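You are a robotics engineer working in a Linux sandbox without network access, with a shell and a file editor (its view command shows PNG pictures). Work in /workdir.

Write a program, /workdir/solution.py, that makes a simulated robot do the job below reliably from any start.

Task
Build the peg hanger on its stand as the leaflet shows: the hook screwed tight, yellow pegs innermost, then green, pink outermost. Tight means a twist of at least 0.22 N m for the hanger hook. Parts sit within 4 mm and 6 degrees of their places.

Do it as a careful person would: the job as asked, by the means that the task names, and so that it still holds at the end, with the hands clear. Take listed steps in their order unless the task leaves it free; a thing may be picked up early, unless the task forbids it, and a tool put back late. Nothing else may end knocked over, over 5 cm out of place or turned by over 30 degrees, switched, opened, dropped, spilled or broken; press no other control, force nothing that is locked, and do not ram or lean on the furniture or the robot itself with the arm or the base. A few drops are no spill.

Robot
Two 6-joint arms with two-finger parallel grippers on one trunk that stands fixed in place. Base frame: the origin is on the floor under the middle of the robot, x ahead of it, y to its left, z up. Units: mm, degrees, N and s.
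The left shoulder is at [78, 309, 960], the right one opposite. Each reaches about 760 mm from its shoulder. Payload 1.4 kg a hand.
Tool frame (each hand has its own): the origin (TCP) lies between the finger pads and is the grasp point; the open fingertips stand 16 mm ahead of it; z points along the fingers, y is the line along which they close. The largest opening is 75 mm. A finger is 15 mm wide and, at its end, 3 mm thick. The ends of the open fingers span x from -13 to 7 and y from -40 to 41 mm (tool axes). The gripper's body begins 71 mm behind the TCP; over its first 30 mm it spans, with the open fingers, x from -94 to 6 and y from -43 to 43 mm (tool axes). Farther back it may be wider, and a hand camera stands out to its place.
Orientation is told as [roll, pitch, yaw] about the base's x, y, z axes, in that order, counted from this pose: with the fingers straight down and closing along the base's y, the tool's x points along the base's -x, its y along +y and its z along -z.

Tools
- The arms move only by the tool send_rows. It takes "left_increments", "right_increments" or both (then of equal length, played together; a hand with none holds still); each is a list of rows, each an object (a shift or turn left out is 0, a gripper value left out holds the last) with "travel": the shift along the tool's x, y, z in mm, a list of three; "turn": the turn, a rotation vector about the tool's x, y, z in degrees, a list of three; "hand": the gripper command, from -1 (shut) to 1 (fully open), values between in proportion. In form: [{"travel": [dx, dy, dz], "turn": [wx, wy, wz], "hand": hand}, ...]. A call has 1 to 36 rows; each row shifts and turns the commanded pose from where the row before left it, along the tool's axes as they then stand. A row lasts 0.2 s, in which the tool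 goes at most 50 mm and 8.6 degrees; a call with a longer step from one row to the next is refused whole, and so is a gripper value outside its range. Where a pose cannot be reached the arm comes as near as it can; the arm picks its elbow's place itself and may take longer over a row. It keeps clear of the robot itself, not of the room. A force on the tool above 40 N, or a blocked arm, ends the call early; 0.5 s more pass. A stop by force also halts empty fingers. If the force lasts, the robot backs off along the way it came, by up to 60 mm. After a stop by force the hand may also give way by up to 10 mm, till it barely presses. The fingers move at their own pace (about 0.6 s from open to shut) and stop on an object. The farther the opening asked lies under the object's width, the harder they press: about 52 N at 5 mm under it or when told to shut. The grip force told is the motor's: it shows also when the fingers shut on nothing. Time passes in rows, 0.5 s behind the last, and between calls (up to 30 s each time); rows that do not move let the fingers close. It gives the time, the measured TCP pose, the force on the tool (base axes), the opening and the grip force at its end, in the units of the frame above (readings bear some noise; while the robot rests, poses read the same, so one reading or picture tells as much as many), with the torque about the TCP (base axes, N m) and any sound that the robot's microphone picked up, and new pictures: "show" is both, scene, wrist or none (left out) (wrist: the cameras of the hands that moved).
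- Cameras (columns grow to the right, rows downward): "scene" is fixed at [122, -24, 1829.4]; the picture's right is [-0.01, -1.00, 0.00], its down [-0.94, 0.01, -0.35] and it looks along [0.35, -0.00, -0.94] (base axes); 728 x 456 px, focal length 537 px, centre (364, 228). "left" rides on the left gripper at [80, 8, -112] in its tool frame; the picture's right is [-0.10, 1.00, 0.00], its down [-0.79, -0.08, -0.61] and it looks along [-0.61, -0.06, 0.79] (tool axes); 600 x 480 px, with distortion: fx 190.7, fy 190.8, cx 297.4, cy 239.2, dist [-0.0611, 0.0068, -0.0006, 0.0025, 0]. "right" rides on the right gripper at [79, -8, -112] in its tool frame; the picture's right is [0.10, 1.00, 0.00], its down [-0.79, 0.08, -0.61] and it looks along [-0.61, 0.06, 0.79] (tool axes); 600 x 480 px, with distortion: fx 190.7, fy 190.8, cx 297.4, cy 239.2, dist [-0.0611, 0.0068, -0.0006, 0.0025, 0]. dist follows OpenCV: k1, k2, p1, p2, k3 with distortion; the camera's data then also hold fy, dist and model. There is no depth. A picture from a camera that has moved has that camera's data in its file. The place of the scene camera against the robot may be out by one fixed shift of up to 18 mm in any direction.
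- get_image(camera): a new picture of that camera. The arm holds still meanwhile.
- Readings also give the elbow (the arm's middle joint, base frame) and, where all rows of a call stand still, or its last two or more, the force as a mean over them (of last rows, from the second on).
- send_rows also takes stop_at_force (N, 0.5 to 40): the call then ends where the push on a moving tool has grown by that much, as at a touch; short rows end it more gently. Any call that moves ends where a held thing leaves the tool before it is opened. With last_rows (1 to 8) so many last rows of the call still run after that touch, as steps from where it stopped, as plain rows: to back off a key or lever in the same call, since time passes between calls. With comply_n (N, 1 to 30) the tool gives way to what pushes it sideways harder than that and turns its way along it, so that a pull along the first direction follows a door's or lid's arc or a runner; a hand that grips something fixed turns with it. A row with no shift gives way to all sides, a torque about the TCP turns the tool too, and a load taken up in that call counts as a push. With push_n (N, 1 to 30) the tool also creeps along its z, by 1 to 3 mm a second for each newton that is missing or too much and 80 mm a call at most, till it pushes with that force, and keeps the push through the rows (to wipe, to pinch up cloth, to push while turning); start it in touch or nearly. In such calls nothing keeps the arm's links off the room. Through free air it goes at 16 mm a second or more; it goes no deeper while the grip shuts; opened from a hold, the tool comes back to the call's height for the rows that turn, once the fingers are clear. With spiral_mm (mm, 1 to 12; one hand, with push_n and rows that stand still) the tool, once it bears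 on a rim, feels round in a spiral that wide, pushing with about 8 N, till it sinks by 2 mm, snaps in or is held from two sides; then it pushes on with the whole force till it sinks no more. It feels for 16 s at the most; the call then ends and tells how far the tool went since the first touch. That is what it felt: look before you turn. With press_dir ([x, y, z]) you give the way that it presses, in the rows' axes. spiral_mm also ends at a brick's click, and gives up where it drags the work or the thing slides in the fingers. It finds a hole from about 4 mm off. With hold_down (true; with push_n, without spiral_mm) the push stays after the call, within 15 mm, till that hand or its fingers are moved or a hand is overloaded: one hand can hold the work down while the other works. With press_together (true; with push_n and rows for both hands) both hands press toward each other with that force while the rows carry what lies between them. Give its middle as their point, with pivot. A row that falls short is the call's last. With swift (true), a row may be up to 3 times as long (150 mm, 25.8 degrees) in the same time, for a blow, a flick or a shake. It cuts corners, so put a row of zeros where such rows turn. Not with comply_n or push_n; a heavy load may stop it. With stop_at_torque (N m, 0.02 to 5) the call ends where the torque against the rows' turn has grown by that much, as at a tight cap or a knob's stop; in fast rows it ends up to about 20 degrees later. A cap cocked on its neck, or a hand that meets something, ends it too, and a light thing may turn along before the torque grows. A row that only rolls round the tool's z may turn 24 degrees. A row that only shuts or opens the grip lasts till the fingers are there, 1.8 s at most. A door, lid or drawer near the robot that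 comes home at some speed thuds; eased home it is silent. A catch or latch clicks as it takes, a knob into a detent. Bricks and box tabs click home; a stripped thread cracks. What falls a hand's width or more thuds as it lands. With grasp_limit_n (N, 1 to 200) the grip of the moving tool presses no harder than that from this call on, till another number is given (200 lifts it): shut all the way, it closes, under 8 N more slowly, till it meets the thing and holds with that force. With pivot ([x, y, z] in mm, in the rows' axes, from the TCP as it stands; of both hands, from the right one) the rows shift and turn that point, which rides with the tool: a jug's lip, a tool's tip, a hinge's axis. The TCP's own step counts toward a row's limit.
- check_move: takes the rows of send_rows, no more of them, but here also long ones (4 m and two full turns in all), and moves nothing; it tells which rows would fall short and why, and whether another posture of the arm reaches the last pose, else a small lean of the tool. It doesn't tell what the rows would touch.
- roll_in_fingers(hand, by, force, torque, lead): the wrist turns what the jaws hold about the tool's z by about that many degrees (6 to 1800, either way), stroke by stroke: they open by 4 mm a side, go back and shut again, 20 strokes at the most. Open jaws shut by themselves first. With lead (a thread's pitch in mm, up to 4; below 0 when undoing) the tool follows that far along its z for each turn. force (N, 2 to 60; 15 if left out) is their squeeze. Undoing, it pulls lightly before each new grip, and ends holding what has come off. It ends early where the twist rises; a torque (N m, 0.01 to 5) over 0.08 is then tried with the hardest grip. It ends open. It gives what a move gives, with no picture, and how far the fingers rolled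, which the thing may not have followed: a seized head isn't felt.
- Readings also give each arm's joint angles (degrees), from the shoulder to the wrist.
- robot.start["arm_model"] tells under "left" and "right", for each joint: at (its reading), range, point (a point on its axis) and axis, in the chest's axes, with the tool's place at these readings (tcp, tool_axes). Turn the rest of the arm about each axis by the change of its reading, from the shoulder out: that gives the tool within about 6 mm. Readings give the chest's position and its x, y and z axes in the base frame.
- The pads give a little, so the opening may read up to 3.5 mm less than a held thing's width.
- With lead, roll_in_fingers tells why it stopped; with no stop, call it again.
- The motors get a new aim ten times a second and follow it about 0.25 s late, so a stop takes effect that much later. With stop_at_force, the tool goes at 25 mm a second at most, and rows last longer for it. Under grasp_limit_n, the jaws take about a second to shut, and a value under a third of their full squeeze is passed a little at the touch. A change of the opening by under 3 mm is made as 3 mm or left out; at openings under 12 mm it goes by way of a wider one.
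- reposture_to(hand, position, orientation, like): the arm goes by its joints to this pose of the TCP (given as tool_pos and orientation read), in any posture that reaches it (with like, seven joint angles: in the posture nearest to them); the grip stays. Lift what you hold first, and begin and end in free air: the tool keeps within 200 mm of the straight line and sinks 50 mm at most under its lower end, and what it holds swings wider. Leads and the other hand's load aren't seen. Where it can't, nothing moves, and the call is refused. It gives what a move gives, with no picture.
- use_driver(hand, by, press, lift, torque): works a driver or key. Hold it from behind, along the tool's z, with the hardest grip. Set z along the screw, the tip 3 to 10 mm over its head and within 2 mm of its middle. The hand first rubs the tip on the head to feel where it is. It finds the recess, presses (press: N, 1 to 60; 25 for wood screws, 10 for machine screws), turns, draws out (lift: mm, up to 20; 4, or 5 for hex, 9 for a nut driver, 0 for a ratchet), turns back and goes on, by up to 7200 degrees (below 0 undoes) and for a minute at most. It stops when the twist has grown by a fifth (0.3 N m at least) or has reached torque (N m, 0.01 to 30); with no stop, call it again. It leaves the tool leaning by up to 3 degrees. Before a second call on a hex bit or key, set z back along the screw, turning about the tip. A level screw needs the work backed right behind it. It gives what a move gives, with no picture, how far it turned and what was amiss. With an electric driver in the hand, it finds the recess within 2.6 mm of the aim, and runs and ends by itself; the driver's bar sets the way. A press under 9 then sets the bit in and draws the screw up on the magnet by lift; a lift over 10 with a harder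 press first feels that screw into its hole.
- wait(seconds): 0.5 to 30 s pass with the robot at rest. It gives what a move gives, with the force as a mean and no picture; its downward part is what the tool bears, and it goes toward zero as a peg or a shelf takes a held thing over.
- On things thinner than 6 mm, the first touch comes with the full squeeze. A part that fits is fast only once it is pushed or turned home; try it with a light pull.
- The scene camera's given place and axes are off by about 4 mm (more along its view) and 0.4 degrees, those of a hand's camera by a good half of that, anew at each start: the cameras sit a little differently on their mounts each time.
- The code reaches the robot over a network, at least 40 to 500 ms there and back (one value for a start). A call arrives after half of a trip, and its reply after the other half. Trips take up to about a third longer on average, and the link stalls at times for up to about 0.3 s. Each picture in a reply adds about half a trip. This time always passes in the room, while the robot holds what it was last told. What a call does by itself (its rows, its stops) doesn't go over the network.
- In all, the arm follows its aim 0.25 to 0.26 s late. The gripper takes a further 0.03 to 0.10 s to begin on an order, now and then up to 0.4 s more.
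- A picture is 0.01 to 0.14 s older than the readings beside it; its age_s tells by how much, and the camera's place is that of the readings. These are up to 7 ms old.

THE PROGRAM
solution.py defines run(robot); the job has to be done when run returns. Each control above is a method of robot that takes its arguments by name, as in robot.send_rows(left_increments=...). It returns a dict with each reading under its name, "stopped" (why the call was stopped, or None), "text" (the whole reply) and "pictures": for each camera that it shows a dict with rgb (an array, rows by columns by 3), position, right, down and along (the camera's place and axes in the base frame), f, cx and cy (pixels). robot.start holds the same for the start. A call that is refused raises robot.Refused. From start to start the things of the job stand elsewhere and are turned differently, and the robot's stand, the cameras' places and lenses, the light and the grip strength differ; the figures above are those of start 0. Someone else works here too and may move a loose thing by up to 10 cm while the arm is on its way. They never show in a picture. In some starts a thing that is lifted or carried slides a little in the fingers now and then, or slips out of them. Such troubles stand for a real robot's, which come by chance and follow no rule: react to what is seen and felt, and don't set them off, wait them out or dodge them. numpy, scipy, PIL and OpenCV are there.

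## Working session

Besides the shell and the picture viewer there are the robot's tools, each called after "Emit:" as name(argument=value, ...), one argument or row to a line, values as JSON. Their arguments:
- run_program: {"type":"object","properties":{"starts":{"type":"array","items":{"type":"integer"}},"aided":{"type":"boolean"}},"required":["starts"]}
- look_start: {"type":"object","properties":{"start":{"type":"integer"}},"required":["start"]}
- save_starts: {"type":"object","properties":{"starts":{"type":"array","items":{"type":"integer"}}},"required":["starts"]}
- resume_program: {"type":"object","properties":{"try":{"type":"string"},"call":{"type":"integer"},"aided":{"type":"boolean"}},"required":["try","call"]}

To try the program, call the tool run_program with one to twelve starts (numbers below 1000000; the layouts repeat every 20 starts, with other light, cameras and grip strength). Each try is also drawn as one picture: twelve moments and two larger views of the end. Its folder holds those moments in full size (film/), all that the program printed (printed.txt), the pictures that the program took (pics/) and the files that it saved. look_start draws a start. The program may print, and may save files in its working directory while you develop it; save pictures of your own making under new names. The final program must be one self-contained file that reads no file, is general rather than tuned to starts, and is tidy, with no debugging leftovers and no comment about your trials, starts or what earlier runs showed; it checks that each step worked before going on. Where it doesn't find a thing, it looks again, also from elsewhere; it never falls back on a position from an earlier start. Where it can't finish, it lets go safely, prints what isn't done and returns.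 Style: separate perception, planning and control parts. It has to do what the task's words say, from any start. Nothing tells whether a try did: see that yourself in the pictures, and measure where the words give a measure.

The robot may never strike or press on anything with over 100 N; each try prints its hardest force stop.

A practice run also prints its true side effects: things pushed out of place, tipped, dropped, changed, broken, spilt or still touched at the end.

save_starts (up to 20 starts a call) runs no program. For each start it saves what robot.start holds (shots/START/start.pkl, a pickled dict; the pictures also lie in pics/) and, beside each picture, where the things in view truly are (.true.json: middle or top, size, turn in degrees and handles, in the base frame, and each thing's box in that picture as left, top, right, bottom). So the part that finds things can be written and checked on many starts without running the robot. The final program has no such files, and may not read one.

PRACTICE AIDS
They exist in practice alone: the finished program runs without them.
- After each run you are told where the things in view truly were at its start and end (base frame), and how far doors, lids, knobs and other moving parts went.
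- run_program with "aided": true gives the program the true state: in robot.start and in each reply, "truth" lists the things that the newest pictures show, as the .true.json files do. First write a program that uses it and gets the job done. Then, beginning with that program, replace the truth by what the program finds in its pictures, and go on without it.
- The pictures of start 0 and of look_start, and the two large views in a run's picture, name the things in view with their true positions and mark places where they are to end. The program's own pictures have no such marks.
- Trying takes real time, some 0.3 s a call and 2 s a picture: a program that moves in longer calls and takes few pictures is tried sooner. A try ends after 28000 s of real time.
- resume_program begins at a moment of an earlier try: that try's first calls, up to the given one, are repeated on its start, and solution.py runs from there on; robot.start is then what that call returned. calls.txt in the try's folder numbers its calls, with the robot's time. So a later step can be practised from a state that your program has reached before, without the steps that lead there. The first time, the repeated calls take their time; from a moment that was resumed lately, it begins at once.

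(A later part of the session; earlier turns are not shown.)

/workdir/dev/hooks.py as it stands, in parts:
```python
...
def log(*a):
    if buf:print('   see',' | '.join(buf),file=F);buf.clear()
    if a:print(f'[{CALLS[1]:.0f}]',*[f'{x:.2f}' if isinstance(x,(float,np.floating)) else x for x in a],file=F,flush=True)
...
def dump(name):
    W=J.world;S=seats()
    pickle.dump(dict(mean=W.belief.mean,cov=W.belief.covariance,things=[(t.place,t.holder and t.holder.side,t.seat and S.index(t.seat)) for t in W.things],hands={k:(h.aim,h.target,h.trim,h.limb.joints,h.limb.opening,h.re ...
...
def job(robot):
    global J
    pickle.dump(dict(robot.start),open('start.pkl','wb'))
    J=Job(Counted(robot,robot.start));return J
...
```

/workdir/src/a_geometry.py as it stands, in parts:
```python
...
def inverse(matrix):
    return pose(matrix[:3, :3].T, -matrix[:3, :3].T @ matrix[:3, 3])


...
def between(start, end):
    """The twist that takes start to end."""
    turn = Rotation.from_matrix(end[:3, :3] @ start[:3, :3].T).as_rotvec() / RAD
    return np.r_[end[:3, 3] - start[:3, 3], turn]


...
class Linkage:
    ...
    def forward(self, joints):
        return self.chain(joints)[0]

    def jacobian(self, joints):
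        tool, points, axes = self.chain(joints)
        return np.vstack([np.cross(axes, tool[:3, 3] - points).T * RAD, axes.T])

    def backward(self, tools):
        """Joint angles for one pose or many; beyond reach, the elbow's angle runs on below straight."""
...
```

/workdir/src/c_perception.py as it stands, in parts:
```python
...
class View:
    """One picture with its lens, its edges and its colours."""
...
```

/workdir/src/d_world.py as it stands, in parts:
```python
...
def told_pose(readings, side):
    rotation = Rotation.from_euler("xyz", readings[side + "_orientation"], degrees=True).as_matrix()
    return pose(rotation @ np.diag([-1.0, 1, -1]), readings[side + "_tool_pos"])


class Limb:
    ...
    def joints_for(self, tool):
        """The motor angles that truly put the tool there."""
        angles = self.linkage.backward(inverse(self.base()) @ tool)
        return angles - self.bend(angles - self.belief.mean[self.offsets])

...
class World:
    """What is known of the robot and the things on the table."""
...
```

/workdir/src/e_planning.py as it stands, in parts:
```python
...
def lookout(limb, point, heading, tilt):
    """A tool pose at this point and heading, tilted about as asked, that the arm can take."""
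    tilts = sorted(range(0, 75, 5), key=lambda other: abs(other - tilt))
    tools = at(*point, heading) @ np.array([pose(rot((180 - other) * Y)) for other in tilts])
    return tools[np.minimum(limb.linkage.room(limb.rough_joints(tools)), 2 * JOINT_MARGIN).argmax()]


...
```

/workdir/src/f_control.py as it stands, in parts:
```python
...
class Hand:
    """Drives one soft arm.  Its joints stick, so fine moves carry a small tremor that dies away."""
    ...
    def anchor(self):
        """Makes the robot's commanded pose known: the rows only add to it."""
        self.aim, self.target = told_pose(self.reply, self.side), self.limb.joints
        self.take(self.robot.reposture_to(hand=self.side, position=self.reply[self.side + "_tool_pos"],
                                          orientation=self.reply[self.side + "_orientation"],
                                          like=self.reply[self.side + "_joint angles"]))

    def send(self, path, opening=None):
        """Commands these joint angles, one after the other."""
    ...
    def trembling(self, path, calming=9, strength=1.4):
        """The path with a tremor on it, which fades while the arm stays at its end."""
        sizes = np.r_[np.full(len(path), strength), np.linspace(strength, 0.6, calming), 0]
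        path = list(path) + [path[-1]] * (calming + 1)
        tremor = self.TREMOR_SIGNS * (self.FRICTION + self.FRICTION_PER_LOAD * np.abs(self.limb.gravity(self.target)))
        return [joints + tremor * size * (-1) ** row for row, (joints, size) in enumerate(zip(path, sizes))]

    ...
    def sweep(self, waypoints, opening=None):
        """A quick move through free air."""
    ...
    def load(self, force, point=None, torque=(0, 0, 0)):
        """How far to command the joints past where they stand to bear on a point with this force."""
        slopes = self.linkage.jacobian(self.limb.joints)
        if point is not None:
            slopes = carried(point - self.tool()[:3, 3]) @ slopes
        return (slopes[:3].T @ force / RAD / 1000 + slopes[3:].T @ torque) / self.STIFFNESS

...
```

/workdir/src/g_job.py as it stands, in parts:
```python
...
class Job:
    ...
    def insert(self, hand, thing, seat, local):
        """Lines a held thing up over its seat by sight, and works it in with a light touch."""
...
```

Emit:
run_program(
  starts=[20,23],
)

```text
start 20: the program ran to its end; ended at 373 s after 164 calls; force stops 0; side effects: none; picture: runs/014_start20/film.png
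truly, at the start (base frame, mm): hanger hub middle [551.0, 158.0, 765.0], turned -94.0 degrees; hanger arm middle [414.0, 295.0, 761.0], turned -74.0 degrees; hanger arm middle [462.0, 308.0, 761.0], turned -74.0 degrees; hanger arm middle [510.0, 322.0, 761.0], turned -74.0 degrees; hanger arm middle [558.0, 336.0, 761.0], turned -74.0 degrees; hanging peg middle [510.0, -369.0, 797.0], turned -90.0 degrees; hanging peg middle [460.0, -231.0, 797.0], turned -90.0 degrees; hanging peg middle [460.0, -369.0, 797.0], turned -90.0 degrees; hanging peg middle [560.0, -369.0, 797.0], turned -90.0 degrees; hanging peg middle [460.0, -323.0, 797.0], turned -90.0 degrees; hanging peg middle [510.0, -277.0, 797.0], turned -90.0 degrees; hanging peg middle [560.0, -231.0, 797.0], turned -90.0 degrees; hanging peg middle [510.0, -231.0, 797.0], turned -90.0 degrees; hanging peg middle [560.0, -277.0, 797.0], turned -90.0 degrees; hanging peg middle [560.0, -323.0, 797.0], turned -90.0 degrees; hanging peg middle [460.0, -277.0, 797.0], turned -90.0 degrees
truly, at the end (base frame, mm): hanger hub middle [551.0, 158.0, 765.0], turned -94.0 degrees; hanger arm middle [414.0, 295.0, 761.0], turned -74.0 degrees; hanger arm middle [462.0, 308.0, 761.0], turned -74.0 degrees; hanger arm middle [510.0, 322.0, 761.0], turned -74.0 degrees; hanger arm middle [558.0, 336.0, 761.0], turned -74.0 degrees; hanging peg middle [510.0, -369.0, 797.0], turned -90.0 degrees; hanging peg middle [460.0, -231.0, 797.0], turned -90.0 degrees; hanging peg middle [460.0, -369.0, 797.0], turned -90.0 degrees; hanging peg middle [560.0, -369.0, 797.0], turned -90.0 degrees; hanging peg middle [460.0, -323.0, 797.0], turned -90.0 degrees; hanging peg middle [510.0, -277.0, 797.0], turned -90.0 degrees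; hanging peg middle [560.0, -231.0, 797.0], turned -90.0 degrees; hanging peg middle [510.0, -231.0, 797.0], turned -90.0 degrees; hanging peg middle [560.0, -277.0, 797.0], turned -90.0 degrees; hanging peg middle [560.0, -323.0, 797.0], turned -90.0 degrees; hanging peg middle [460.0, -277.0, 797.0], turned -90.0 degrees

start 23: the program ran to its end; ended at 367 s after 164 calls; force stops 0; side effects: none; picture: runs/014_start23/film.png
truly, at the start (base frame, mm): hanger hub middle [666.0, 200.0, 765.0], turned -71.0 degrees; hanger arm middle [395.0, 251.0, 761.0], turned -81.0 degrees; hanger arm middle [444.0, 259.0, 761.0], turned -81.0 degrees; hanger arm middle [494.0, 266.0, 761.0], turned -81.0 degrees; hanger arm middle [543.0, 274.0, 761.0], turned -81.0 degrees; hanging peg middle [510.0, -369.0, 797.0], turned -90.0 degrees; hanging peg middle [460.0, -231.0, 797.0], turned -90.0 degrees; hanging peg middle [460.0, -369.0, 797.0], turned -90.0 degrees; hanging peg middle [560.0, -369.0, 797.0], turned -90.0 degrees; hanging peg middle [460.0, -323.0, 797.0], turned -90.0 degrees; hanging peg middle [510.0, -277.0, 797.0], turned -90.0 degrees; hanging peg middle [560.0, -231.0, 797.0], turned -90.0 degrees; hanging peg middle [510.0, -231.0, 797.0], turned -90.0 degrees; hanging peg middle [560.0, -277.0, 797.0], turned -90.0 degrees; hanging peg middle [560.0, -323.0, 797.0], turned -90.0 degrees; hanging peg middle [460.0, -277.0, 797.0], turned -90.0 degrees
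truly, at the end (base frame, mm): hanger hub middle [736.0, 202.0, 765.0], turned -72.0 degrees; hanger arm middle [395.0, 251.0, 761.0], turned -81.0 degrees; hanger arm middle [444.0, 259.0, 761.0], turned -81.0 degrees; hanger arm middle [494.0, 266.0, 761.0], turned -81.0 degrees; hanger arm middle [543.0, 274.0, 761.0], turned -81.0 degrees; hanging peg middle [510.0, -369.0, 797.0], turned -90.0 degrees; hanging peg middle [460.0, -231.0, 797.0], turned -90.0 degrees; hanging peg middle [460.0, -369.0, 797.0], turned -90.0 degrees; hanging peg middle [560.0, -369.0, 797.0], turned -90.0 degrees; hanging peg middle [460.0, -323.0, 797.0], turned -90.0 degrees; hanging peg middle [510.0, -277.0, 797.0], turned -90.0 degrees; hanging peg middle [560.0, -231.0, 797.0], turned -90.0 degrees; hanging peg middle [510.0, -231.0, 797.0], turned -90.0 degrees; hanging peg middle [560.0, -277.0, 797.0], turned -90.0 degrees; hanging peg middle [560.0, -323.0, 797.0], turned -90.0 degrees; hanging peg middle [460.0, -277.0, 797.0], turned -90.0 degrees
```

```bash
cd /workdir; for s in 20 23; do grep ' F ' runs/014_start$s/log.txt | cut -c1-230; done; python - <<'E'
import pickle,numpy as np
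np.set_printoptions(suppress=True,linewidth=200,precision=2)
sg=np.array([1,1,-1,-1,-1,1])
for s in (20,23):
    D=pickle.load(open(f'/workdir/runs/014_start{s}/D.pkl','rb'))
    for i in range(0,len(D),22):
        B=D[i:i+22];print(B[0]['p'])
        E=np.array([d['got']-d['want'] for d in B[4:10]]);print('  ff rms',np.sqrt((E**2).mean(0)))
        for k in range(4):
            E=np.array([(d['got']-d['want'])*sg for d in B[10+3*k:13+3*k]]);print('  tr',k,'mean',E.mean(0),'sd',E.std(0))
E
```

```text
[77] F (535, 0, 900) [ 0.   11.13  5.15  0.7   0.07 -0.  ] [0.19 0.97 0.43 0.42 0.63 0.38] [-0.02 -0.15 -0.11  0.2  -0.06 -0.09] [ 0.1  -0.64  1.51 -0.72  0.28  0.07] [-0.03 -0.08 -0.04  0.26 -0.14  0.05]
[126] F (690, 200, 880) [ 0.   12.04  5.49  1.04 -0.03 -0.  ] [0.19 1.05 0.27 0.48 0.69 0.28] [ 0.09  0.1  -0.95  0.28 -0.02 -0.11] [ 0.07 -0.03  0.7  -0.53  0.3   0.14] [ 0.04 -0.35  1.35 -0.48  0.09  0.02]
[176] F (765, 180, 880) [ 0.   12.83  5.8   1.38  0.01 -0.  ] [0.3  1.17 0.5  0.88 0.62 0.48] [ 0.16  0.29 -0.91  0.41 -0.15 -0.03] [ 0.08 -0.13  0.61  0.19 -0.36  0.08] [ 0.11 -0.    0.14 -0.34  0.17  0.18]
[227] F (450, 300, 860) [ 0.    7.81  4.32  0.16 -0.11 -0.  ] [0.17 0.71 0.24 0.75 0.61 0.2 ] [ 0.09 -0.07 -0.03 -0.14  0.22 -0.18] [ 0.11  0.01 -0.12 -0.11 -0.14  0.15] [-0.13  0.04 -0.21 -0.   -0.16 -0.09]
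[286] F (600, -60, 960) [ 0.   11.01  5.36  0.98  0.03 -0.  ] [0.2  0.92 0.21 0.19 0.49 0.45] [-0.01 -0.15 -0.28 -0.12  0.07 -0.1 ] [ 0.03  0.27 -0.33  0.57 -0.04 -0.06] [-0.05  0.31 -0.01  0.71 -0.03  0.06]
[335] F (440, -200, 930) [ 0.    7.22  4.89  0.49 -0.04 -0.  ] [0.17 0.66 0.42 0.6  0.79 0.48] [-0.15  0.26 -0.43 -0.14 -0.11 -0.3 ] [ 0.11  0.09 -0.17  0.3   0.31 -0.06] [-0.09 -0.03  0.01  0.15 -0.27 -0.07]
[75] F (535, 0, 900) [ 0.   11.28  5.02  0.59  0.06 -0.  ] [0.17 0.15 1.43 1.46 0.53 0.33] [-0.04  0.25 -0.49  0.49  0.03 -0.19] [ 0.02 -0.53  0.95 -0.74 -0.48  0.22] [-0.03 -1.86  2.98 -1.65  0.   -0.06]
[127] F (690, 200, 880) [ 0.   12.13  5.39  0.95 -0.04  0.  ] [0.31 1.34 0.59 0.08 0.56 0.64] [ 0.16  0.05 -0.17 -0.42  0.08 -0.02] [-0.19 -0.88  1.07 -0.32 -0.21  0.07] [ 0.14 -0.22  0.17  0.48  0.08  0.29]
[176] F (765, 180, 880) [ 0.   12.92  5.76  1.32  0.    0.  ] [0.18 0.86 0.19 0.36 0.7  0.43] [ 0.03  0.75 -2.02  1.06 -0.17  0.17] [ 0.13 -1.62  3.11 -1.89  0.43  0.02] [-0.19 -1.13  0.81  0.19 -0.21 -0.3 ]
[224] F (450, 300, 860) [ 0.    7.77  4.18  0.02 -0.12  0.01] [0.32 0.56 0.35 0.46 0.52 0.36] [-0.1   0.16 -0.32 -0.03 -0.15  0.04] [ 0.51 -0.16  0.35  0.35  0.27  0.74] [ 0.44 -0.72  0.76  0.02  0.35 -0.  ]
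[282] F (600, -60, 960) [ 0.   10.94  5.31  0.91  0.02  0.  ] [0.29 1.11 0.21 0.52 0.53 0.53] [-0.05 -0.44  0.52 -0.18 -0.01  0.  ] [ 0.05 -0.27  0.25 -0.29  0.03 -0.01] [ 0.3  -0.17  0.77 -0.02  0.39  0.33]
[330] F (440, -200, 930) [ 0.    7.09  4.79  0.41 -0.05  0.  ] [0.3  0.81 0.49 0.6  0.61 0.54] [ 0.2  -0.24  0.07 -0.08  0.09  0.16] [-0.24 -0.12  0.34 -0.35 -0.12 -0.42] [ 0.03 -0.03  0.02 -0.08  0.05  0.12]
(535, 0, 900)
  ff rms [0.09 0.23 0.32 0.32 0.14 0.19]
  tr 0 mean [ 0.01  0.28 -0.08 -0.16 -0.01 -0.03] sd [0.05 0.07 0.12 0.03 0.13 0.06]
  tr 1 mean [-0.15 -0.31 -0.42 -0.05  0.15 -0.08] sd [0.05 0.25 0.2  0.25 0.12 0.03]
  tr 2 mean [ 0.02 -0.06 -0.53  0.03  0.06  0.03] sd [0.05 0.06 0.14 0.17 0.14 0.14]
  tr 3 mean [ 0.01 -0.02 -0.62  0.15  0.05 -0.16] sd [0.08 0.12 0.18 0.15 0.11 0.08]
(690, 200, 880)
  ff rms [0.06 0.27 0.7  0.19 0.28 0.07]
  tr 0 mean [ 0.04  0.26  0.94 -0.46  0.04  0.  ] sd [0.06 0.06 0.19 0.16 0.03 0.04]
  tr 1 mean [ 0.1   0.12  0.45 -0.16 -0.11 -0.04] sd [0.07 0.14 0.19 0.12 0.13 0.04]
  tr 2 mean [ 0.09 -0.05 -0.14  0.16 -0.12  0.05] sd [0.03 0.18 0.2  0.16 0.12 0.02]
  tr 3 mean [ 0.05  0.04  0.11 -0.11 -0.21  0.  ] sd [0.1  0.16 0.45 0.27 0.2  0.1 ]
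(765, 180, 880)
  ff rms [0.16 0.34 0.69 0.61 0.2  0.2 ]
  tr 0 mean [ 0.15  0.41  0.33 -0.22 -0.06  0.1 ] sd [0.03 0.15 0.15 0.19 0.04 0.04]
  tr 1 mean [ 0.08  0.13  0.34 -0.25  0.06 -0.04] sd [0.1  0.06 0.15 0.05 0.15 0.09]
  tr 2 mean [ 0.05  0.6   0.54 -0.57  0.01 -0.07] sd [0.06 0.16 0.4  0.23 0.02 0.04]
  tr 3 mean [ 0.1   0.16  0.12 -0.26  0.05  0.01] sd [0.03 0.27 0.1  0.13 0.07 0.09]
(450, 300, 860)
  ff rms [0.08 0.21 0.23 0.29 0.18 0.11]
  tr 0 mean [ 0.11  0.01 -0.29  0.32 -0.1  -0.15] sd [0.01 0.26 0.15 0.17 0.07 0.04]
  tr 1 mean [ 0.06  0.07 -0.26  0.25 -0.22 -0.02] sd [0.07 0.11 0.04 0.08 0.11 0.04]
  tr 2 mean [ 0.    0.   -0.32  0.17 -0.15 -0.18] sd [0.06 0.04 0.09 0.08 0.02 0.07]
  tr 3 mean [-0.09 -0.06 -0.34  0.16 -0.18  0.01] sd [0.1  0.04 0.09 0.18 0.12 0.04]
(600, -60, 960)
  ff rms [0.09 0.41 0.54 0.5  0.13 0.1 ]
  tr 0 mean [ 0.07 -0.29  0.02  0.1  -0.12  0.03] sd [0.07 0.24 0.27 0.19 0.18 0.04]
  tr 1 mean [ 0.07 -0.23 -0.08  0.14 -0.05  0.01] sd [0.06 0.17 0.63 0.43 0.06 0.04]
  tr 2 mean [-0.   -0.42 -0.77  0.59 -0.07 -0.07] sd [0.04 0.25 0.26 0.16 0.09 0.08]
  tr 3 mean [ 0.08 -0.32 -0.2   0.22 -0.2   0.15] sd [0.07 0.05 0.06 0.05 0.09 0.07]
(440, -200, 930)
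  ff rms [0.05 0.16 0.2  0.34 0.29 0.24]
  tr 0 mean [-0.    0.29  0.2  -0.07  0.03  0.  ] sd [0.08 0.31 0.27 0.12 0.05 0.04]
  tr 1 mean [ 0.04  0.23  0.18  0.07  0.12 -0.09] sd [0.07 0.27 0.12 0.15 0.11 0.09]
  tr 2 mean [0.04 0.22 0.14 0.01 0.06 0.01] sd [0.15 0.07 0.02 0.06 0.07 0.15]
  tr 3 mean [ 0.04  0.22  0.11  0.09 -0.01 -0.07] sd [0.11 0.07 0.12 0.07 0.09 0.1 ]
(535, 0, 900)
  ff rms [0.35 0.73 1.29 1.03 0.09 0.36]
  tr 0 mean [-0.14 -0.07  0.01 -0.46  0.02 -0.22] sd [0.15 0.34 0.31 0.45 0.15 0.09]
  tr 1 mean [-0.01  0.19  0.44 -0.83 -0.04 -0.33] sd [0.08 0.19 0.86 0.45 0.05 0.11]
  tr 2 mean [-0.18  0.46  0.29 -0.64  0.   -0.29] sd [0.1  0.75 1.53 1.17 0.02 0.13]
  tr 3 mean [-0.09  1.36  2.36 -1.94 -0.03 -0.25] sd [0.16 0.76 1.88 1.04 0.08 0.11]
(690, 200, 880)
  ff rms [0.12 0.79 1.48 0.66 0.2  0.31]
  tr 0 mean [ 0.15 -0.14 -0.35  0.42 -0.21 -0.09] sd [0.09 0.17 0.53 0.26 0.1  0.07]
  tr 1 mean [ 0.03  0.87  1.65 -0.67 -0.02 -0.1 ] sd [0.04 0.65 1.78 0.9  0.2  0.1 ]
  tr 2 mean [ 0.12  0.66  0.98 -0.26 -0.1  -0.2 ] sd [0.11 0.52 1.28 0.62 0.09 0.08]
  tr 3 mean [-0.    0.53  0.88 -0.07 -0.18 -0.17] sd [0.04 0.69 1.62 0.9  0.18 0.2 ]
(765, 180, 880)
  ff rms [0.2  0.86 2.55 1.36 0.32 0.16]
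  tr 0 mean [ 0.    1.81  3.43 -2.01  0.14  0.13] sd [0.03 0.7  1.37 0.66 0.06 0.08]
  tr 1 mean [ 0.07  1.04  2.41 -1.36  0.21  0.11] sd [0.1  0.44 0.87 0.54 0.05 0.07]
  tr 2 mean [ 0.03  1.57  3.2  -1.91 -0.04  0.18] sd [0.07 0.55 1.22 0.87 0.06 0.05]
  tr 3 mean [ 0.05  1.22  2.83 -1.85  0.26  0.04] sd [0.05 0.61 1.07 0.6  0.16 0.13]
(450, 300, 860)
  ff rms [0.1  0.32 0.6  0.4  0.15 0.16]
  tr 0 mean [-0.08  0.63  0.42 -0.08  0.17  0.12] sd [0.07 0.34 0.18 0.08 0.09 0.18]
  tr 1 mean [-0.05  0.29  0.31 -0.08  0.02  0.01] sd [0.09 0.33 0.17 0.3  0.01 0.12]
  tr 2 mean [-0.06  0.46  0.42 -0.16  0.08 -0.09] sd [0.05 0.07 0.19 0.21 0.08 0.13]
  tr 3 mean [-0.12  0.4   0.19  0.29  0.16 -0.11] sd [0.02 0.25 0.28 0.22 0.14 0.06]
(600, -60, 960)
  ff rms [0.15 0.4  0.75 0.49 0.12 0.17]
  tr 0 mean [-0.1   0.07  0.1  -0.1   0.07 -0.08] sd [0.05 0.34 0.54 0.25 0.13 0.07]
  tr 1 mean [ 0.02 -0.35 -0.52  0.16  0.01  0.09] sd [0.08 0.48 0.62 0.44 0.16 0.07]
  tr 2 mean [-0.2  -0.31 -0.04 -0.45  0.06 -0.13] sd [0.03 0.42 0.66 0.33 0.03 0.09]
  tr 3 mean [-0.2  -0.52 -1.01  0.13  0.14 -0.11] sd [0.12 0.16 0.55 0.38 0.14 0.03]
(440, -200, 930)
  ff rms [0.09 0.21 0.21 0.39 0.18 0.19]
  tr 0 mean [ 0.13 -0.06  0.05 -0.19  0.02  0.07] sd [0.09 0.16 0.06 0.12 0.11 0.14]
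  tr 1 mean [ 0.22  0.29  0.4  -0.31 -0.06  0.14] sd [0.09 0.12 0.2  0.24 0.04 0.04]
  tr 2 mean [ 0.26  0.11  0.09 -0.17 -0.16  0.11] sd [0.21 0.12 0.22 0.04 0.07 0.23]
  tr 3 mean [ 0.05  0.06 -0.05 -0.08  0.05 -0.07] sd [0.07 0.03 0.24 0.06 0.14 0.03]
```

```bash
cd /workdir; python - <<'E'
import sys;sys.path.insert(0,'/workdir/dev')
from lib import *
D=pickle.load(open('/workdir/runs/014_start23/D.pkl','rb'))
st=pickle.load(open('/workdir/runs/014_start23/start.pkl','rb'));W=World(st)
for d in D[:22]+D[66:72]:
    K=W.limbs[d['side']].linkage
    print(d['tag'],d['path'][-1]-d['q'],d['got']-d['path'][-1],between(K.forward(d['path'][-1]),K.forward(d['got'])),d['F'],d['T'])
L=pickle.load(open('/workdir/runs/003_start0/log.pkl','rb'));print(type(L),L[0].keys() if hasattr(L[0],'keys') else L[0])
E
cat dev/rob.py | head -40
```

```text
ramp [ 2.2  2.2 -2.2 -2.2 -2.2  2.2] [-0.14  0.13 -1.89  1.71  0.97 -0.36] [ 2.34  3.84  6.93  0.81 -0.64  0.27] [-1.9, 0.9, -0.5] [0.08, 0.01, 0.0]
ramp [-2.2 -2.2  2.2  2.2  2.2 -2.2] [ 0.24  1.77 -1.07 -0.31 -0.56  0.58] [  0.71  -5.3  -10.07  -0.44   0.75   0.08] [3.4, -2.4, -0.2] [-0.06, 0.01, 0.04]
ramp [ 2.2  2.2 -2.2 -2.2 -2.2  2.2] [-0.13 -0.4  -0.94  0.97  0.49 -0.14] [ 1.54  2.34  7.73  0.22 -0.6   0.23] [-0.4, -0.5, 0.7] [0.06, 0.06, -0.01]
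ramp [-2.2 -2.2  2.2  2.2  2.2 -2.2] [ 0.21 -0.09  1.91 -1.96 -0.56  0.53] [-1.19 -3.9  -7.47 -0.67  0.27  0.05] [3.6, -2.5, 0.1] [-0.05, -0.05, 0.0]
ff [ 0.14  0.14 -2.18  2.3  -0.66 -0.1 ] [-0.58 -1.24  1.42 -0.6   0.51 -0.53] [ 2.75  6.98  4.29  0.34 -0.77  0.32] [0.9, 0.1, 1.4] [0.03, 0.0, 0.03]
ff [ 0.01 -0.05  0.89 -0.62  0.43  0.11] [-0.48 -0.93 -1.15  1.46 -0.41 -0.65] [ 1.47  3.63 13.46 -0.44 -0.57 -0.28] [-1.0, 0.3, 1.2] [-0.03, 0.02, 0.01]
ff [ 0.36  0.3   1.38 -0.98  0.66  0.36] [-0.67 -1.79  1.58 -0.4  -0.55 -0.62] [ 0.96  5.54  8.54 -0.56 -0.49 -0.13] [-1.5, 1.7, 0.2] [0.0, -0.02, -0.01]
ff [ 0.16  0.46 -1.78  1.59 -0.64 -0.86] [-0.43 -0.6   0.58 -0.47  0.35  0.21] [ 2.99  4.08  2.85 -0.03 -0.51  0.77] [3.2, -1.4, 1.0] [0.02, -0.02, 0.05]
ff [ 0.04  0.66  0.22 -0.37  0.68  0.13] [-0.25 -0.87 -0.76  0.69 -0.58 -0.07] [ 1.3   0.16 11.63 -0.9  -0.58 -0.06] [-1.2, 0.6, 0.5] [0.0, -0.01, -0.03]
ff [-0.   -0.13  1.25 -0.69  0.88 -0.59] [-0.21  0.11 -2.17  1.26 -0.63  0.29] [ 2.31 -1.35  9.65 -0.98 -0.32  0.2 ] [-1.3, 0.6, 0.8] [-0.04, 0.0, -0.02]
tr [ 1.07  1.16  0.03  1.06 -0.3  -0.56] [-0.28 -0.67  0.08  0.09  0.02  0.09] [ 1.56  2.13  5.7  -0.27 -0.41  0.37] [3.5, -2.8, 1.9] [0.08, 0.02, 0.02]
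tr [-0.12  0.03 -1.59  0.85 -0.28  0.09] [ 0.09  0.14  0.83 -0.64  0.08 -0.05] [-0.79 -0.26 -5.24  0.25  0.24 -0.11] [-5.2, 2.5, -1.9] [-0.05, -0.03, -0.03]
tr [-0.27  0.61  0.16  0.53  0.06 -0.42] [-0.11 -0.42  0.52  0.45 -0.26 -0.13] [-2.63  1.97  0.68  0.1   0.55 -0.11] [-1.0, 0.4, 0.3] [-0.02, 0.03, -0.01]
tr [-0.48  0.33 -0.41  0.59 -0.26  0.73] [ 0.13 -0.3   1.04 -0.08  0.07  0.01] [-3.36  0.65 -2.81  0.38  0.55 -0.1 ] [-4.2, 1.7, -1.4] [0.03, 0.02, 0.0]
tr [-0.24  0.03 -1.06  1.29 -0.02  0.37] [ 0.02 -0.01  0.15  0.13 -0.01 -0.16] [-0.98  0.39 -0.86  0.17  0.19 -0.17] [6.7, -3.9, -1.0] [0.02, 0.03, 0.03]
tr [-0.43  0.21 -0.01  0.6  -0.3  -0.99] [-0.06  0.16 -1.06  0.96 -0.04 -0.26] [ 0.17  0.64  3.27  0.07 -0.01 -0.19] [-6.3, 3.5, -0.6] [-0.04, -0.03, 0.0]
tr [ 0.8   1.08 -1.15  0.7   0.09  0.25] [-0.25 -0.12  1.11 -0.6  -0.01 -0.12] [-0.    2.88 -4.29  0.22  0.3   0.13] [-5.8, 2.4, -1.8] [-0.05, -0.02, 0.04]
tr [-0.47 -0.57 -1.8   1.67  0.08 -1.09] [-0.15 -0.48  1.44 -0.77 -0.04  0.08] [-0.68  1.83 -2.54  0.04  0.21  0.2 ] [6.9, -3.3, 1.6] [0.05, 0.05, 0.07]
tr [-0.58 -0.39 -0.35 -0.49  0.53 -0.97] [-0.02  1.26 -1.95  1.8  -0.05 -0.24] [-1.34  0.99 -3.15  0.58  0.91 -0.22] [-3.0, 2.0, -1.0] [-0.01, 0.01, -0.02]
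tr [ 0.96 -0.01 -0.86  0.59  0.39 -1.21] [-0.24  1.82 -3.67  2.49 -0.13 -0.14] [1.85 1.33 0.31 0.27 0.57 0.06] [-4.4, 2.8, -1.0] [-0.03, 0.0, 0.02]
tr [-0.27  1.06 -0.57 -0.55 -0.45 -0.86] [ 0.15  1.48 -2.68  1.82  0.04 -0.11] [-0.15 -1.35 -1.19  0.37  0.48 -0.23] [-2.5, 1.2, -1.0] [-0.05, -0.02, 0.0]
tr [ 0.12  0.11 -0.86 -0.48  0.29  0.22] [-0.05  0.06  0.72  0.04  0.06  0.09] [-2.21  1.93 -4.63  0.43  0.72  0.16] [-3.0, 2.0, -0.8] [-0.01, 0.0, -0.01]
ramp [ 2.2  2.2 -2.2 -2.2 -2.2  2.2] [-0.73 -0.56  0.33  0.15  0.41 -1.13] [-2.02  6.64  2.33  0.49  0.2  -0.32] [-1.8, 0.6, 0.8] [0.06, 0.04, -0.03]
ramp [-2.2 -2.2  2.2  2.2  2.2 -2.2] [-0.02  1.12 -0.79 -0.45 -0.72  0.32] [ 4.83 -2.04 -3.96 -0.71 -0.24  0.32] [3.2, -0.9, -1.0] [-0.05, -0.04, 0.01]
ramp [ 2.2  2.2 -2.2 -2.2 -2.2  2.2] [-0.22 -0.72  0.68  0.5   0.67 -0.39] [-4.82  3.94  1.93  0.73  0.52 -0.11] [-3.3, 1.0, 0.5] [0.03, 0.09, -0.04]
ramp [-2.2 -2.2  2.2  2.2  2.2 -2.2] [ 0.42  0.39 -0.03 -0.43 -0.37  0.32] [ 1.73 -3.74 -2.46 -0.36 -0.18 -0.11] [2.3, -0.5, -0.3] [-0.04, -0.06, -0.01]
ff [ 0.25  0.87 -1.02 -0.51 -0.5  -0.09] [-0.12 -0.84  0.46  0.62  0.56 -0.47] [-4.13  2.69  3.6   0.59  0.37 -0.31] [-0.3, 1.4, 0.0] [0.02, 0.04, -0.05]
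ff [ 0.41  0.77  0.1  -0.53  0.63  0.34] [-0.18 -0.65 -0.72  0.76 -0.33 -0.47] [ 1.78  0.28  6.91 -0.34 -0.45 -0.27] [-1.5, -0.1, 0.6] [-0.03, 0.01, -0.04]
<class 'list'> dict_keys(['stopped', 'text', 'time', 'left_tool_pos', 'left_orientation', 'left_ft_force', 'left_torque', 'left_gripper_width', 'left_grasp_force', 'left_joint angles', 'left_elbow', 'right_tool_pos', 'right_orientation', 'right_ft_force', 'right_torque', 'right_gripper_width', 'right_grasp_force', 'right_joint angles', 'right_elbow', 'chest position', 'chest axes', 'truth', 'pictures', 'arm_model'])
import pickle,os,time
from kin import *
class Bot:
    def __init__(s,robot):
        s.r=robot;s.last=robot.start;s.log=[dict(robot.start)]
        st=robot.start if 'arm_model' in robot.start else pickle.load(open('/workdir/shots/0/start.pkl','rb'))
        s.arm={k:Arm(st,k) for k in('left','right')}
        s.cmd={k:s.pose(k) for k in s.arm}
    def pose(s,k): return T(rpy2R(s.last[k+'_orientation']),s.last[k+'_tool_pos'])
    def q(s,k): return np.array(s.last[k+'_joint angles'])[[0,1,3,4,5,6]]
    def rec(s,r,tag=None):
        s.last={**s.last,**r};d=dict(s.last);d['pictures']=r.get('pictures');d['tag']=tag;d['cmd']={k:v.copy() for k,v in s.cmd.items()};s.log.append(d);return r
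    def rows(s,A,G,step=40,turn=8):
        n=max(1,int(np.ceil(max(np.linalg.norm(G[:3,3]-A[:3,3])/step,np.linalg.norm(logr(A[:3,:3].T@G[:3,:3]))/turn))))
        w=logr(A[:3,:3].T@G[:3,:3]);out=[];P=A
        for i in range(1,n+1):
            N=T(A[:3,:3]@rv(w*i/n),A[:3,3]+(G[:3,3]-A[:3,3])*i/n);D=inv(P)@N
            out.append(dict(travel=D[:3,3].tolist(),turn=logr(D[:3,:3]).tolist()));P=N
        return out
    def go(s,k,G,step=40,turn=8,hand=None,tag=None,base='cmd',**kw):
        A=s.cmd[k] if base=='cmd' else s.pose(k)
        rows=s.rows(A,G,step,turn)
        if hand is not None:
            for r in rows:r['hand']=hand
        s.cmd[k]=G.copy()
        while rows:
            r=s.rec(s.r.send_rows(**{k+'_increments':rows[:36]},**kw),tag);rows=rows[36:]
            if r['stopped']:break
        s.show(k,tag);return r
    def show(s,k,tag=''):
        P=s.pose(k);G=s.cmd[k]
        print(tag,k,'t',s.last['time'],'pos',P[:3,3].round(1),'err',(P[:3,3]-G[:3,3]).round(1),logr(P[:3,:3]@G[:3,:3].T).round(1),'F',s.last[k+'_ft_force'],'Tq',s.last[k+'_torque'],'w',s.last[k+'_gripper_width'],s.last[k+'_grasp_force'],'q',s.q(k),s.last['stopped'])
    def pic(s,c,tag=None): return s.rec(s.r.get_image(camera=c),tag)
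    def save(s,n='log.pkl'): pickle.dump(s.log,open(n,'wb'))
```

```bash
cd /workdir; python - <<'E'
import sys;sys.path.insert(0,'/workdir/dev')
from lib import *
L=pickle.load(open('/workdir/runs/003_start0/log.pkl','rb'));W=World(L[0])
for d in L[:19]:
    l=W.limbs['left'];K=l.linkage;T=told_pose(d,'left');q=np.array(d['left_joint angles'])[K.JOINTS]
    s=''
    if d.get('pictures') and 'left' in d['pictures']:
        C=View('left',d['pictures']['left']).told@inverse(l.mount);s=between(T,C)
    print(q,K.backward(T)-q,between(T,K.forward(q)),s,d['left_joint angles'][2])
print(L[2]['text'])
E
```

```text
[-26.7   5.7  95.   79.5  91.2 -26.4] [ 0.03  0.08 -0.06 -0.09  0.1   0.03] [-0.52 -0.38  0.15 -0.11  0.01  0.01] [-0. -0.  0. -0. -0. -0.] 0.0
[-0.2 29.7 84.3 56.5 90.  -0.5] [ 0.   -0.04 -0.01 -0.06 -0.08  0.01] [-0.31  0.25 -0.27  0.08  0.1   0.01] [ 0.15  0.56 -0.18  0.11 -0.02  0.03] 0.0
[-0.1 29.6 84.3 56.5 89.9 -0.5] [-0.04  0.06 -0.02 -0.03  0.01 -0.03] [-0.2  -0.33  0.28 -0.02 -0.   -0.01]  0.0
[-0.1 29.7 84.3 56.5 89.9 -0.5] [-0.04 -0.04 -0.02 -0.03  0.01 -0.03] [-0.31 -0.33 -0.37 -0.02  0.1  -0.01]  0.0
[-0.1 36.4 88.6 44.4 89.9 -0.3] [-0.   -0.05  0.02  0.03  0.03 -0.09] [ 0.15 -0.15 -0.26 -0.04 -0.    0.09] [ 0.21  0.28 -0.69  0.06 -0.01  0.09] 0.0
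[ -9.   37.9  87.5  46.5  71.6 -67.8] [ 0.    0.09 -0.06 -0.07  0.06  0.06] [-0.42 -0.2   0.37 -0.05  0.02 -0.06] [ 0.82  0.24 -0.16  0.03 -0.1   0.03] 0.0
[14.9 25.3 97.4 29.3 86.7 -4.6] [0.03 0.02 0.04 0.01 0.07 0.03] [ 0.26 -0.01  0.34 -0.06 -0.05 -0.03] [ 0.2   0.39 -0.33  0.05 -0.03  0.03] 0.0
[15.1 37.5 92.6 20.7 86.9 -4.3] [ 0.02 -0.05  0.02 -0.02 -0.04 -0.05] [-0.04  0.25 -0.35  0.03  0.05  0.08] [ 0.25  0.27 -0.49  0.08 -0.02  0.04] 0.0
[15.1 24.9 96.6 28.  86.9 -4.4] [-0.04  0.03 -0.12  0.03 -0.02 -0.02] [-0.53 -0.12 -0.43  0.02  0.06 -0.01] [ 0.4   0.43 -0.46  0.04 -0.06  0.09] 0.0
[ 5.2 34.1 91.5  9.7 86.9 -3.8] [-0.01  0.05 -0.02  0.05 -0.1  -0.05] [ 0.19  0.19  0.49  0.03 -0.09  0.1 ] [ 0.02  0.19 -0.39  0.08 -0.07  0.12] 0.0
[ 5.4 40.6 86.2  8.9 87.  -3.7] [-0.02  0.08  0.02 -0.03 -0.08  0.03] [ 0.19  0.01  0.88  0.07 -0.09  0.01] [-0.05  0.33 -0.3   0.08 -0.03  0.11] 0.0
[33.5 30.4 72.4 46.8 91.2  2.9] [-0.06 -0.04  0.06 -0.   -0.01 -0.02] [-0.1  -0.54  0.04 -0.01 -0.01 -0.04] [ 0.61  0.19 -0.17  0.11 -0.1   0.05] 0.0
[33.5 44.2 68.2 37.9 91.3  3. ] [ 0.04 -0.04  0.04  0.03  0.01 -0.01] [ 0.4   0.19 -0.12 -0.02 -0.01  0.05] [ 0.82  0.42 -0.14  0.02 -0.07 -0.  ] 0.0
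[ 33.7  32.2 102.2  -3.4  92.4   2.6] [ 0.06  0.03  0.06 -0.14 -0.01 -0.01] [0.2  0.52 0.21 0.03 0.05 0.07] [ 0.48  0.52 -0.53  0.04 -0.    0.09] 0.0
[29.  29.4 75.3 25.3 89.7 -0.6] [-0.01 -0.05  0.04  0.01 -0.07 -0.05] [ 0.22 -0.02 -0.17  0.01 -0.    0.08] [ 0.42  0.18 -0.36  0.07 -0.08  0.15] 0.0
[-9.2  5.8 93.3 70.6 88.  -8.7] [-0.06 -0.03  0.03 -0.02 -0.   -0.01] [ 0.09 -0.29  0.01 -0.    0.02 -0.04] [0.07 0.38 0.03 0.07 0.02 0.  ] 0.0
[-9.3  5.8 93.3 70.6 88.  -8.8] [ 0.    0.07 -0.03  0.05 -0.01 -0.06] [ 0.01  0.    0.21  0.02 -0.08  0.06]  0.0
[-9.3  5.8 93.3 70.6 88.  -8.8] [-0.    0.05 -0.01  0.04 -0.01 -0.06] [ 0.11  0.    0.21  0.02 -0.08  0.06]  0.0
[-9.3  5.8 93.3 70.6 88.  -8.8] [-0.    0.05 -0.01  0.04 -0.01 -0.06] [ 0.11  0.    0.21  0.02 -0.08  0.06]  0.0
time: 2.8
left_tool_pos: [455.6, 301.0, 900.7]
left_orientation: [0.0, -9.6, -0.4]
left_ft_force: [-2.6, 0.3, 0.1]
left_mean force: [-3.09, 0.1, -0.7]
left_torque: [0.02, 0.08, -0.03]
left_gripper_width: 75.0
left_grasp_force: 0.0
left_joint angles: [-0.1, 29.6, 0.0, 84.3, 56.5, 89.9, -0.5]
left_elbow: [211.2, 300.1, 1189.0]
right_tool_pos: [241.6, -486.7, 998.1]
right_orientation: [-0.3, -0.2, -0.3]
right_ft_force: [-1.1, -0.2, 0.3]
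right_mean force: [0.25, -0.1, 0.02]
right_torque: [-0.02, 0.04, 0.0]
right_gripper_width: 75.0
right_grasp_force: 0.0
right_joint angles: [-39.6, 4.3, 0.0, 96.0, 79.3, 90.1, -39.3]
right_elbow: [91.0, -325.0, 1223.0]
left joints allow a turn about the tool's z of: [120.0, -120.0]
chest position: [-0.0, -0.1, 960.1]
chest axes: [[1.0, 0.0, 0.0], [0.0, 1.0, 0.0], [0.0, 0.0, 1.0]]
```

```bash
cd /workdir; python - <<'E'
import sys;sys.path.insert(0,'/workdir/dev')
from lib import *
for s in (20,23):
  D=pickle.load(open(f'/workdir/runs/014_start{s}/D.pkl','rb'))
  st=pickle.load(open(f'/workdir/runs/014_start{s}/start.pkl','rb'));W=World(st);R=[];TT=[];DD=[]
  for i,d in enumerate(D):
    K=W.limbs[d['side']].linkage;Jm=K.jacobian(d['got'])
    tau=-(Jm[:3].T@d['F']/RAD/1000+Jm[3:].T@d['T']);lag=d['path'][-1]-d['got']
    res=tau/Hand.STIFFNESS-lag;c=Jm@res;R.append(c);TT.append(tau);DD.append(lag)
    if s==23 and (i<14 or 66<=i<76):print(d['tag'],'tau',tau,'lag',lag,'res',c)
  R=np.array(R);TT=np.array(TT);DD=np.array(DD);print(s,R.mean(0),R.std(0))
  for j in range(6):
    A=np.c_[TT[:,j],np.ones(len(TT))];k,*_=np.linalg.lstsq(A,DD[:,j],rcond=None);print('  joint',j,'deg/Nm',k,'resid',(DD[:,j]-A@k).std().round(2),'tau sd',TT[:,j].std().round(2))
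E
```

```text
20 [ 3.79  0.25  3.45 -0.07 -1.25  0.04] [18.63  7.63 21.3   2.11  5.61  0.55]
  joint 0 deg/Nm [ 0.15 -0.  ] resid 0.17 tau sd 0.32
  joint 1 deg/Nm [-0.28  0.03] resid 0.7 tau sd 0.57
  joint 2 deg/Nm [ 0.12 -0.42] resid 0.44 tau sd 0.97
  joint 3 deg/Nm [0.15 0.12] resid 0.43 tau sd 0.82
  joint 4 deg/Nm [ 1.27 -0.02] resid 0.38 tau sd 0.1
  joint 5 deg/Nm [ 1.54 -0.11] resid 0.23 tau sd 0.06
ramp tau [-0.17 -0.46 -0.63 -0.57 -0.01 -0.01] lag [ 0.14 -0.13  1.89 -1.71 -0.97  0.36] res [15.87 -3.18 16.77 -1.34 -4.1   0.31]
ramp tau [-0.22  0.21  0.86  0.99  0.11 -0.02] lag [-0.24 -1.77  1.07  0.31  0.56 -0.58] res [-20.87  10.07 -20.09   3.15   6.13   0.36]
ramp tau [-0.37  0.3   0.13 -0.05  0.11 -0.03] lag [ 0.13  0.4   0.94 -0.97 -0.49  0.14] res [ 4.52  5.79  5.35  0.73 -0.92  0.65]
ramp tau [-0.26  0.42  1.07  1.11  0.1   0.03] lag [-0.21  0.09 -1.91  1.96  0.56 -0.53] res [-26.09  12.86 -20.47   3.18   6.64   0.63]
ff tau [ 0.33  0.77  0.58  0.25 -0.11  0.01] lag [ 0.58  1.24 -1.42  0.6  -0.51  0.53] res [-6.33  7.26 -4.56  0.99  1.62 -0.12]
ff tau [-0.13  0.58  0.17 -0.16  0.09 -0.05] lag [ 0.48  0.93  1.15 -1.46  0.41  0.65] res [ 5.25  4.37  9.89 -0.17 -1.24 -0.22]
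ff tau [ 0.37 -0.02 -0.39 -0.48 -0.11  0.02] lag [ 0.67  1.79 -1.58  0.4   0.55  0.62] res [ 9.16 -4.35 13.27 -2.59 -2.79 -0.57]
ff tau [ 0.3   0.75  1.04  0.89 -0.11  0.03] lag [ 0.43  0.6  -0.58  0.47 -0.35 -0.21] res [-20.18  12.57 -11.83   2.56   5.38   0.42]
ff tau [-0.09  0.19 -0.11 -0.27  0.03  0.01] lag [ 0.25  0.87  0.76 -0.69  0.58  0.07] res [ 7.46 -2.06 12.53 -1.52 -1.96  0.13]
ff tau [-0.1   0.36 -0.02 -0.26  0.08 -0.02] lag [ 0.21 -0.11  2.17 -1.26  0.63 -0.29] res [ 8.46 -2.46  8.98 -1.24 -1.66  0.37]
tr tau [-0.26  1.27  1.49  1.1   0.04  0.03] lag [ 0.28  0.67 -0.08 -0.09 -0.02 -0.09] res [-24.18  20.18 -14.65   4.11   6.66   0.78]
tr tau [-0.34 -1.34 -1.75 -1.43  0.12 -0.07] lag [-0.09 -0.14 -0.83  0.64 -0.08  0.05] res [ 35.63 -15.84  19.74  -4.27  -9.2    0.09]
tr tau [-0.1   0.06 -0.16 -0.25  0.07 -0.03] lag [ 0.11  0.42 -0.52 -0.45  0.26  0.13] res [ 3.93  0.46  2.19 -0.3  -0.99 -0.02]
tr tau [-0.39 -1.09 -1.44 -1.18  0.09 -0.08] lag [-0.13  0.3  -1.04  0.08 -0.07 -0.01] res [ 27.5  -11.65  16.74  -3.3   -7.27  -0.  ]
ramp tau [ 0.18  0.06 -0.46 -0.49 -0.15  0.13] lag [ 0.73  0.56 -0.33 -0.15 -0.41  1.13] res [12.19  2.29  3.45 -0.57 -3.05  0.2 ]
ramp tau [-0.38  0.02  0.89  0.84  0.23 -0.17] lag [ 0.02 -1.12  0.79  0.45  0.72 -0.32] res [-20.25   3.49  -4.48   0.51   5.56  -0.34]
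ramp tau [ 0.29 -0.27 -1.1  -0.92 -0.16  0.22] lag [ 0.22  0.72 -0.68 -0.5  -0.67  0.39] res [23.23 -2.3   6.32 -0.68 -5.98  0.81]
ramp tau [-0.23  0.19  0.77  0.63  0.13 -0.11] lag [-0.42 -0.39  0.03  0.43  0.37 -0.32] res [-17.56  -0.39  -3.85   0.37   4.32  -0.57]
ff tau [ 0.48 -0.07 -0.15 -0.12 -0.25  0.1 ] lag [ 0.12  0.84 -0.46 -0.62 -0.56  0.47] res [-0.09 -4.17  3.95 -0.92 -0.63 -0.18]
ff tau [-0.08  0.05 -0.37 -0.38  0.05  0.1 ] lag [ 0.18  0.65  0.72 -0.76  0.33  0.47] res [12.94  0.98  7.51 -0.15 -3.04  0.34]
ff tau [ 0.1   0.28  0.09 -0.12 -0.08  0.04] lag [-0.39  0.56  0.85 -0.63 -0.49  0.15] res [ 5.66 -3.09  5.35  0.   -1.25 -0.38]
ff tau [-0.11 -0.46 -0.11  0.18 -0.01  0.  ] lag [ 0.07 -1.08  0.38 -0.41 -0.38  0.49] res [-5.23  2.18 -2.58  0.37  1.88 -0.28]
ff tau [-0.04 -0.38 -0.66 -0.35  0.06  0.06] lag [-0.26 -0.6   0.78 -0.46  0.3  -0.6 ] res [14.09 -1.95  2.55 -0.03 -2.78  0.67]
ff tau [-0.12  0.13  0.44  0.35  0.05 -0.06] lag [ 0.22 -0.65  0.55 -0.3   0.31 -0.36] res [-9.88  2.37 -3.45  0.1   2.82  0.33]
23 [ 0.93 -0.18  0.14 -0.16 -0.07 -0.02] [17.47  7.16 15.69  1.83  4.92  0.43]
  joint 0 deg/Nm [0.34 0.09] resid 0.21 tau sd 0.29
  joint 1 deg/Nm [ 0.42 -0.17] resid 0.81 tau sd 0.57
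  joint 2 deg/Nm [-0.07  0.24] resid 1.07 tau sd 0.86
  joint 3 deg/Nm [ 0.28 -0.27] resid 0.69 tau sd 0.76
  joint 4 deg/Nm [1.44 0.02] resid 0.36 tau sd 0.1
  joint 5 deg/Nm [2.   0.08] resid 0.3 tau sd 0.06
```

```bash
cd /workdir; cat > solution.py <<'E'
import sys;sys.path.insert(0,'/workdir/dev')
import hooks
from hooks import *
def run(robot):
    J=job(robot);W=J.world;D=[]
    try:
        for H in J.hands.values():H.anchor()
        H=J.hands['left'];K=H.linkage
        H.sweep([H.limb.joints_for(lookout(H.limb,(535,0,1000),-45,40))]);H.sweep([H.limb.joints_for(lookout(H.limb,(535,0,900),-45,30))])
        q=H.target;sg=H.TREMOR_SIGNS;T=K.forward(q)
        def mv(path,tag):
            H.send(path);e=between(K.forward(path[-1]),K.forward(H.limb.joints));D.append(dict(tag=tag,path=np.array(path),got=H.limb.joints,e=e));return e
        for tag,ks in(('fast',(1,)),('mid',(.3,.6,.8,1)),('slow',np.linspace(.1,1,14)),('still',(.3,.6,.8,1,1,1,1,1))):
            for s in(1,-1)*4:
                a=q-s*sg*2.2;c=q+s*sg*2.2;e=mv([a+(c-a)*k for k in ks],tag);log(tag,s,e,H.limb.joints-c)
        for i in range(3):log('hold',mv([c],'hold'),H.limb.joints-c)
        for i in range(8):c=c-sg*.06;log('tiny',mv([c],'tiny'),H.limb.joints-c)
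        for i in range(8):
            H.target=q;e=mv(H.trembling([q],8),'tr');log('tr',e,H.limb.joints-q)
    except Exception:log(traceback.format_exc())
    pickle.dump(D,open('D.pkl','wb'))
E
```

```text
(no output)
```

Emit:
run_program(
  starts=[23],
)

```text
start 23: the program ran to its end; ended at 102 s after 55 calls; force stops 0; side effects: none; picture: runs/015_start23/film.png
truly, at the start (base frame, mm): hanger hub middle [666.0, 200.0, 765.0], turned -71.0 degrees; hanger arm middle [395.0, 251.0, 761.0], turned -81.0 degrees; hanger arm middle [444.0, 259.0, 761.0], turned -81.0 degrees; hanger arm middle [494.0, 266.0, 761.0], turned -81.0 degrees; hanger arm middle [543.0, 274.0, 761.0], turned -81.0 degrees; hanging peg middle [510.0, -369.0, 797.0], turned -90.0 degrees; hanging peg middle [460.0, -231.0, 797.0], turned -90.0 degrees; hanging peg middle [460.0, -369.0, 797.0], turned -90.0 degrees; hanging peg middle [560.0, -369.0, 797.0], turned -90.0 degrees; hanging peg middle [460.0, -323.0, 797.0], turned -90.0 degrees; hanging peg middle [510.0, -277.0, 797.0], turned -90.0 degrees; hanging peg middle [560.0, -231.0, 797.0], turned -90.0 degrees; hanging peg middle [510.0, -231.0, 797.0], turned -90.0 degrees; hanging peg middle [560.0, -277.0, 797.0], turned -90.0 degrees; hanging peg middle [560.0, -323.0, 797.0], turned -90.0 degrees; hanging peg middle [460.0, -277.0, 797.0], turned -90.0 degrees
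truly, at the end (base frame, mm): hanger hub middle [666.0, 200.0, 765.0], turned -71.0 degrees; hanger arm middle [395.0, 251.0, 761.0], turned -81.0 degrees; hanger arm middle [444.0, 259.0, 761.0], turned -81.0 degrees; hanger arm middle [494.0, 266.0, 761.0], turned -81.0 degrees; hanger arm middle [543.0, 274.0, 761.0], turned -81.0 degrees; hanging peg middle [510.0, -369.0, 797.0], turned -90.0 degrees; hanging peg middle [460.0, -231.0, 797.0], turned -90.0 degrees; hanging peg middle [460.0, -369.0, 797.0], turned -90.0 degrees; hanging peg middle [560.0, -369.0, 797.0], turned -90.0 degrees; hanging peg middle [460.0, -323.0, 797.0], turned -90.0 degrees; hanging peg middle [510.0, -277.0, 797.0], turned -90.0 degrees; hanging peg middle [560.0, -231.0, 797.0], turned -90.0 degrees; hanging peg middle [510.0, -231.0, 797.0], turned -90.0 degrees; hanging peg middle [560.0, -277.0, 797.0], turned -90.0 degrees; hanging peg middle [560.0, -323.0, 797.0], turned -90.0 degrees; hanging peg middle [460.0, -277.0, 797.0], turned -90.0 degrees
```

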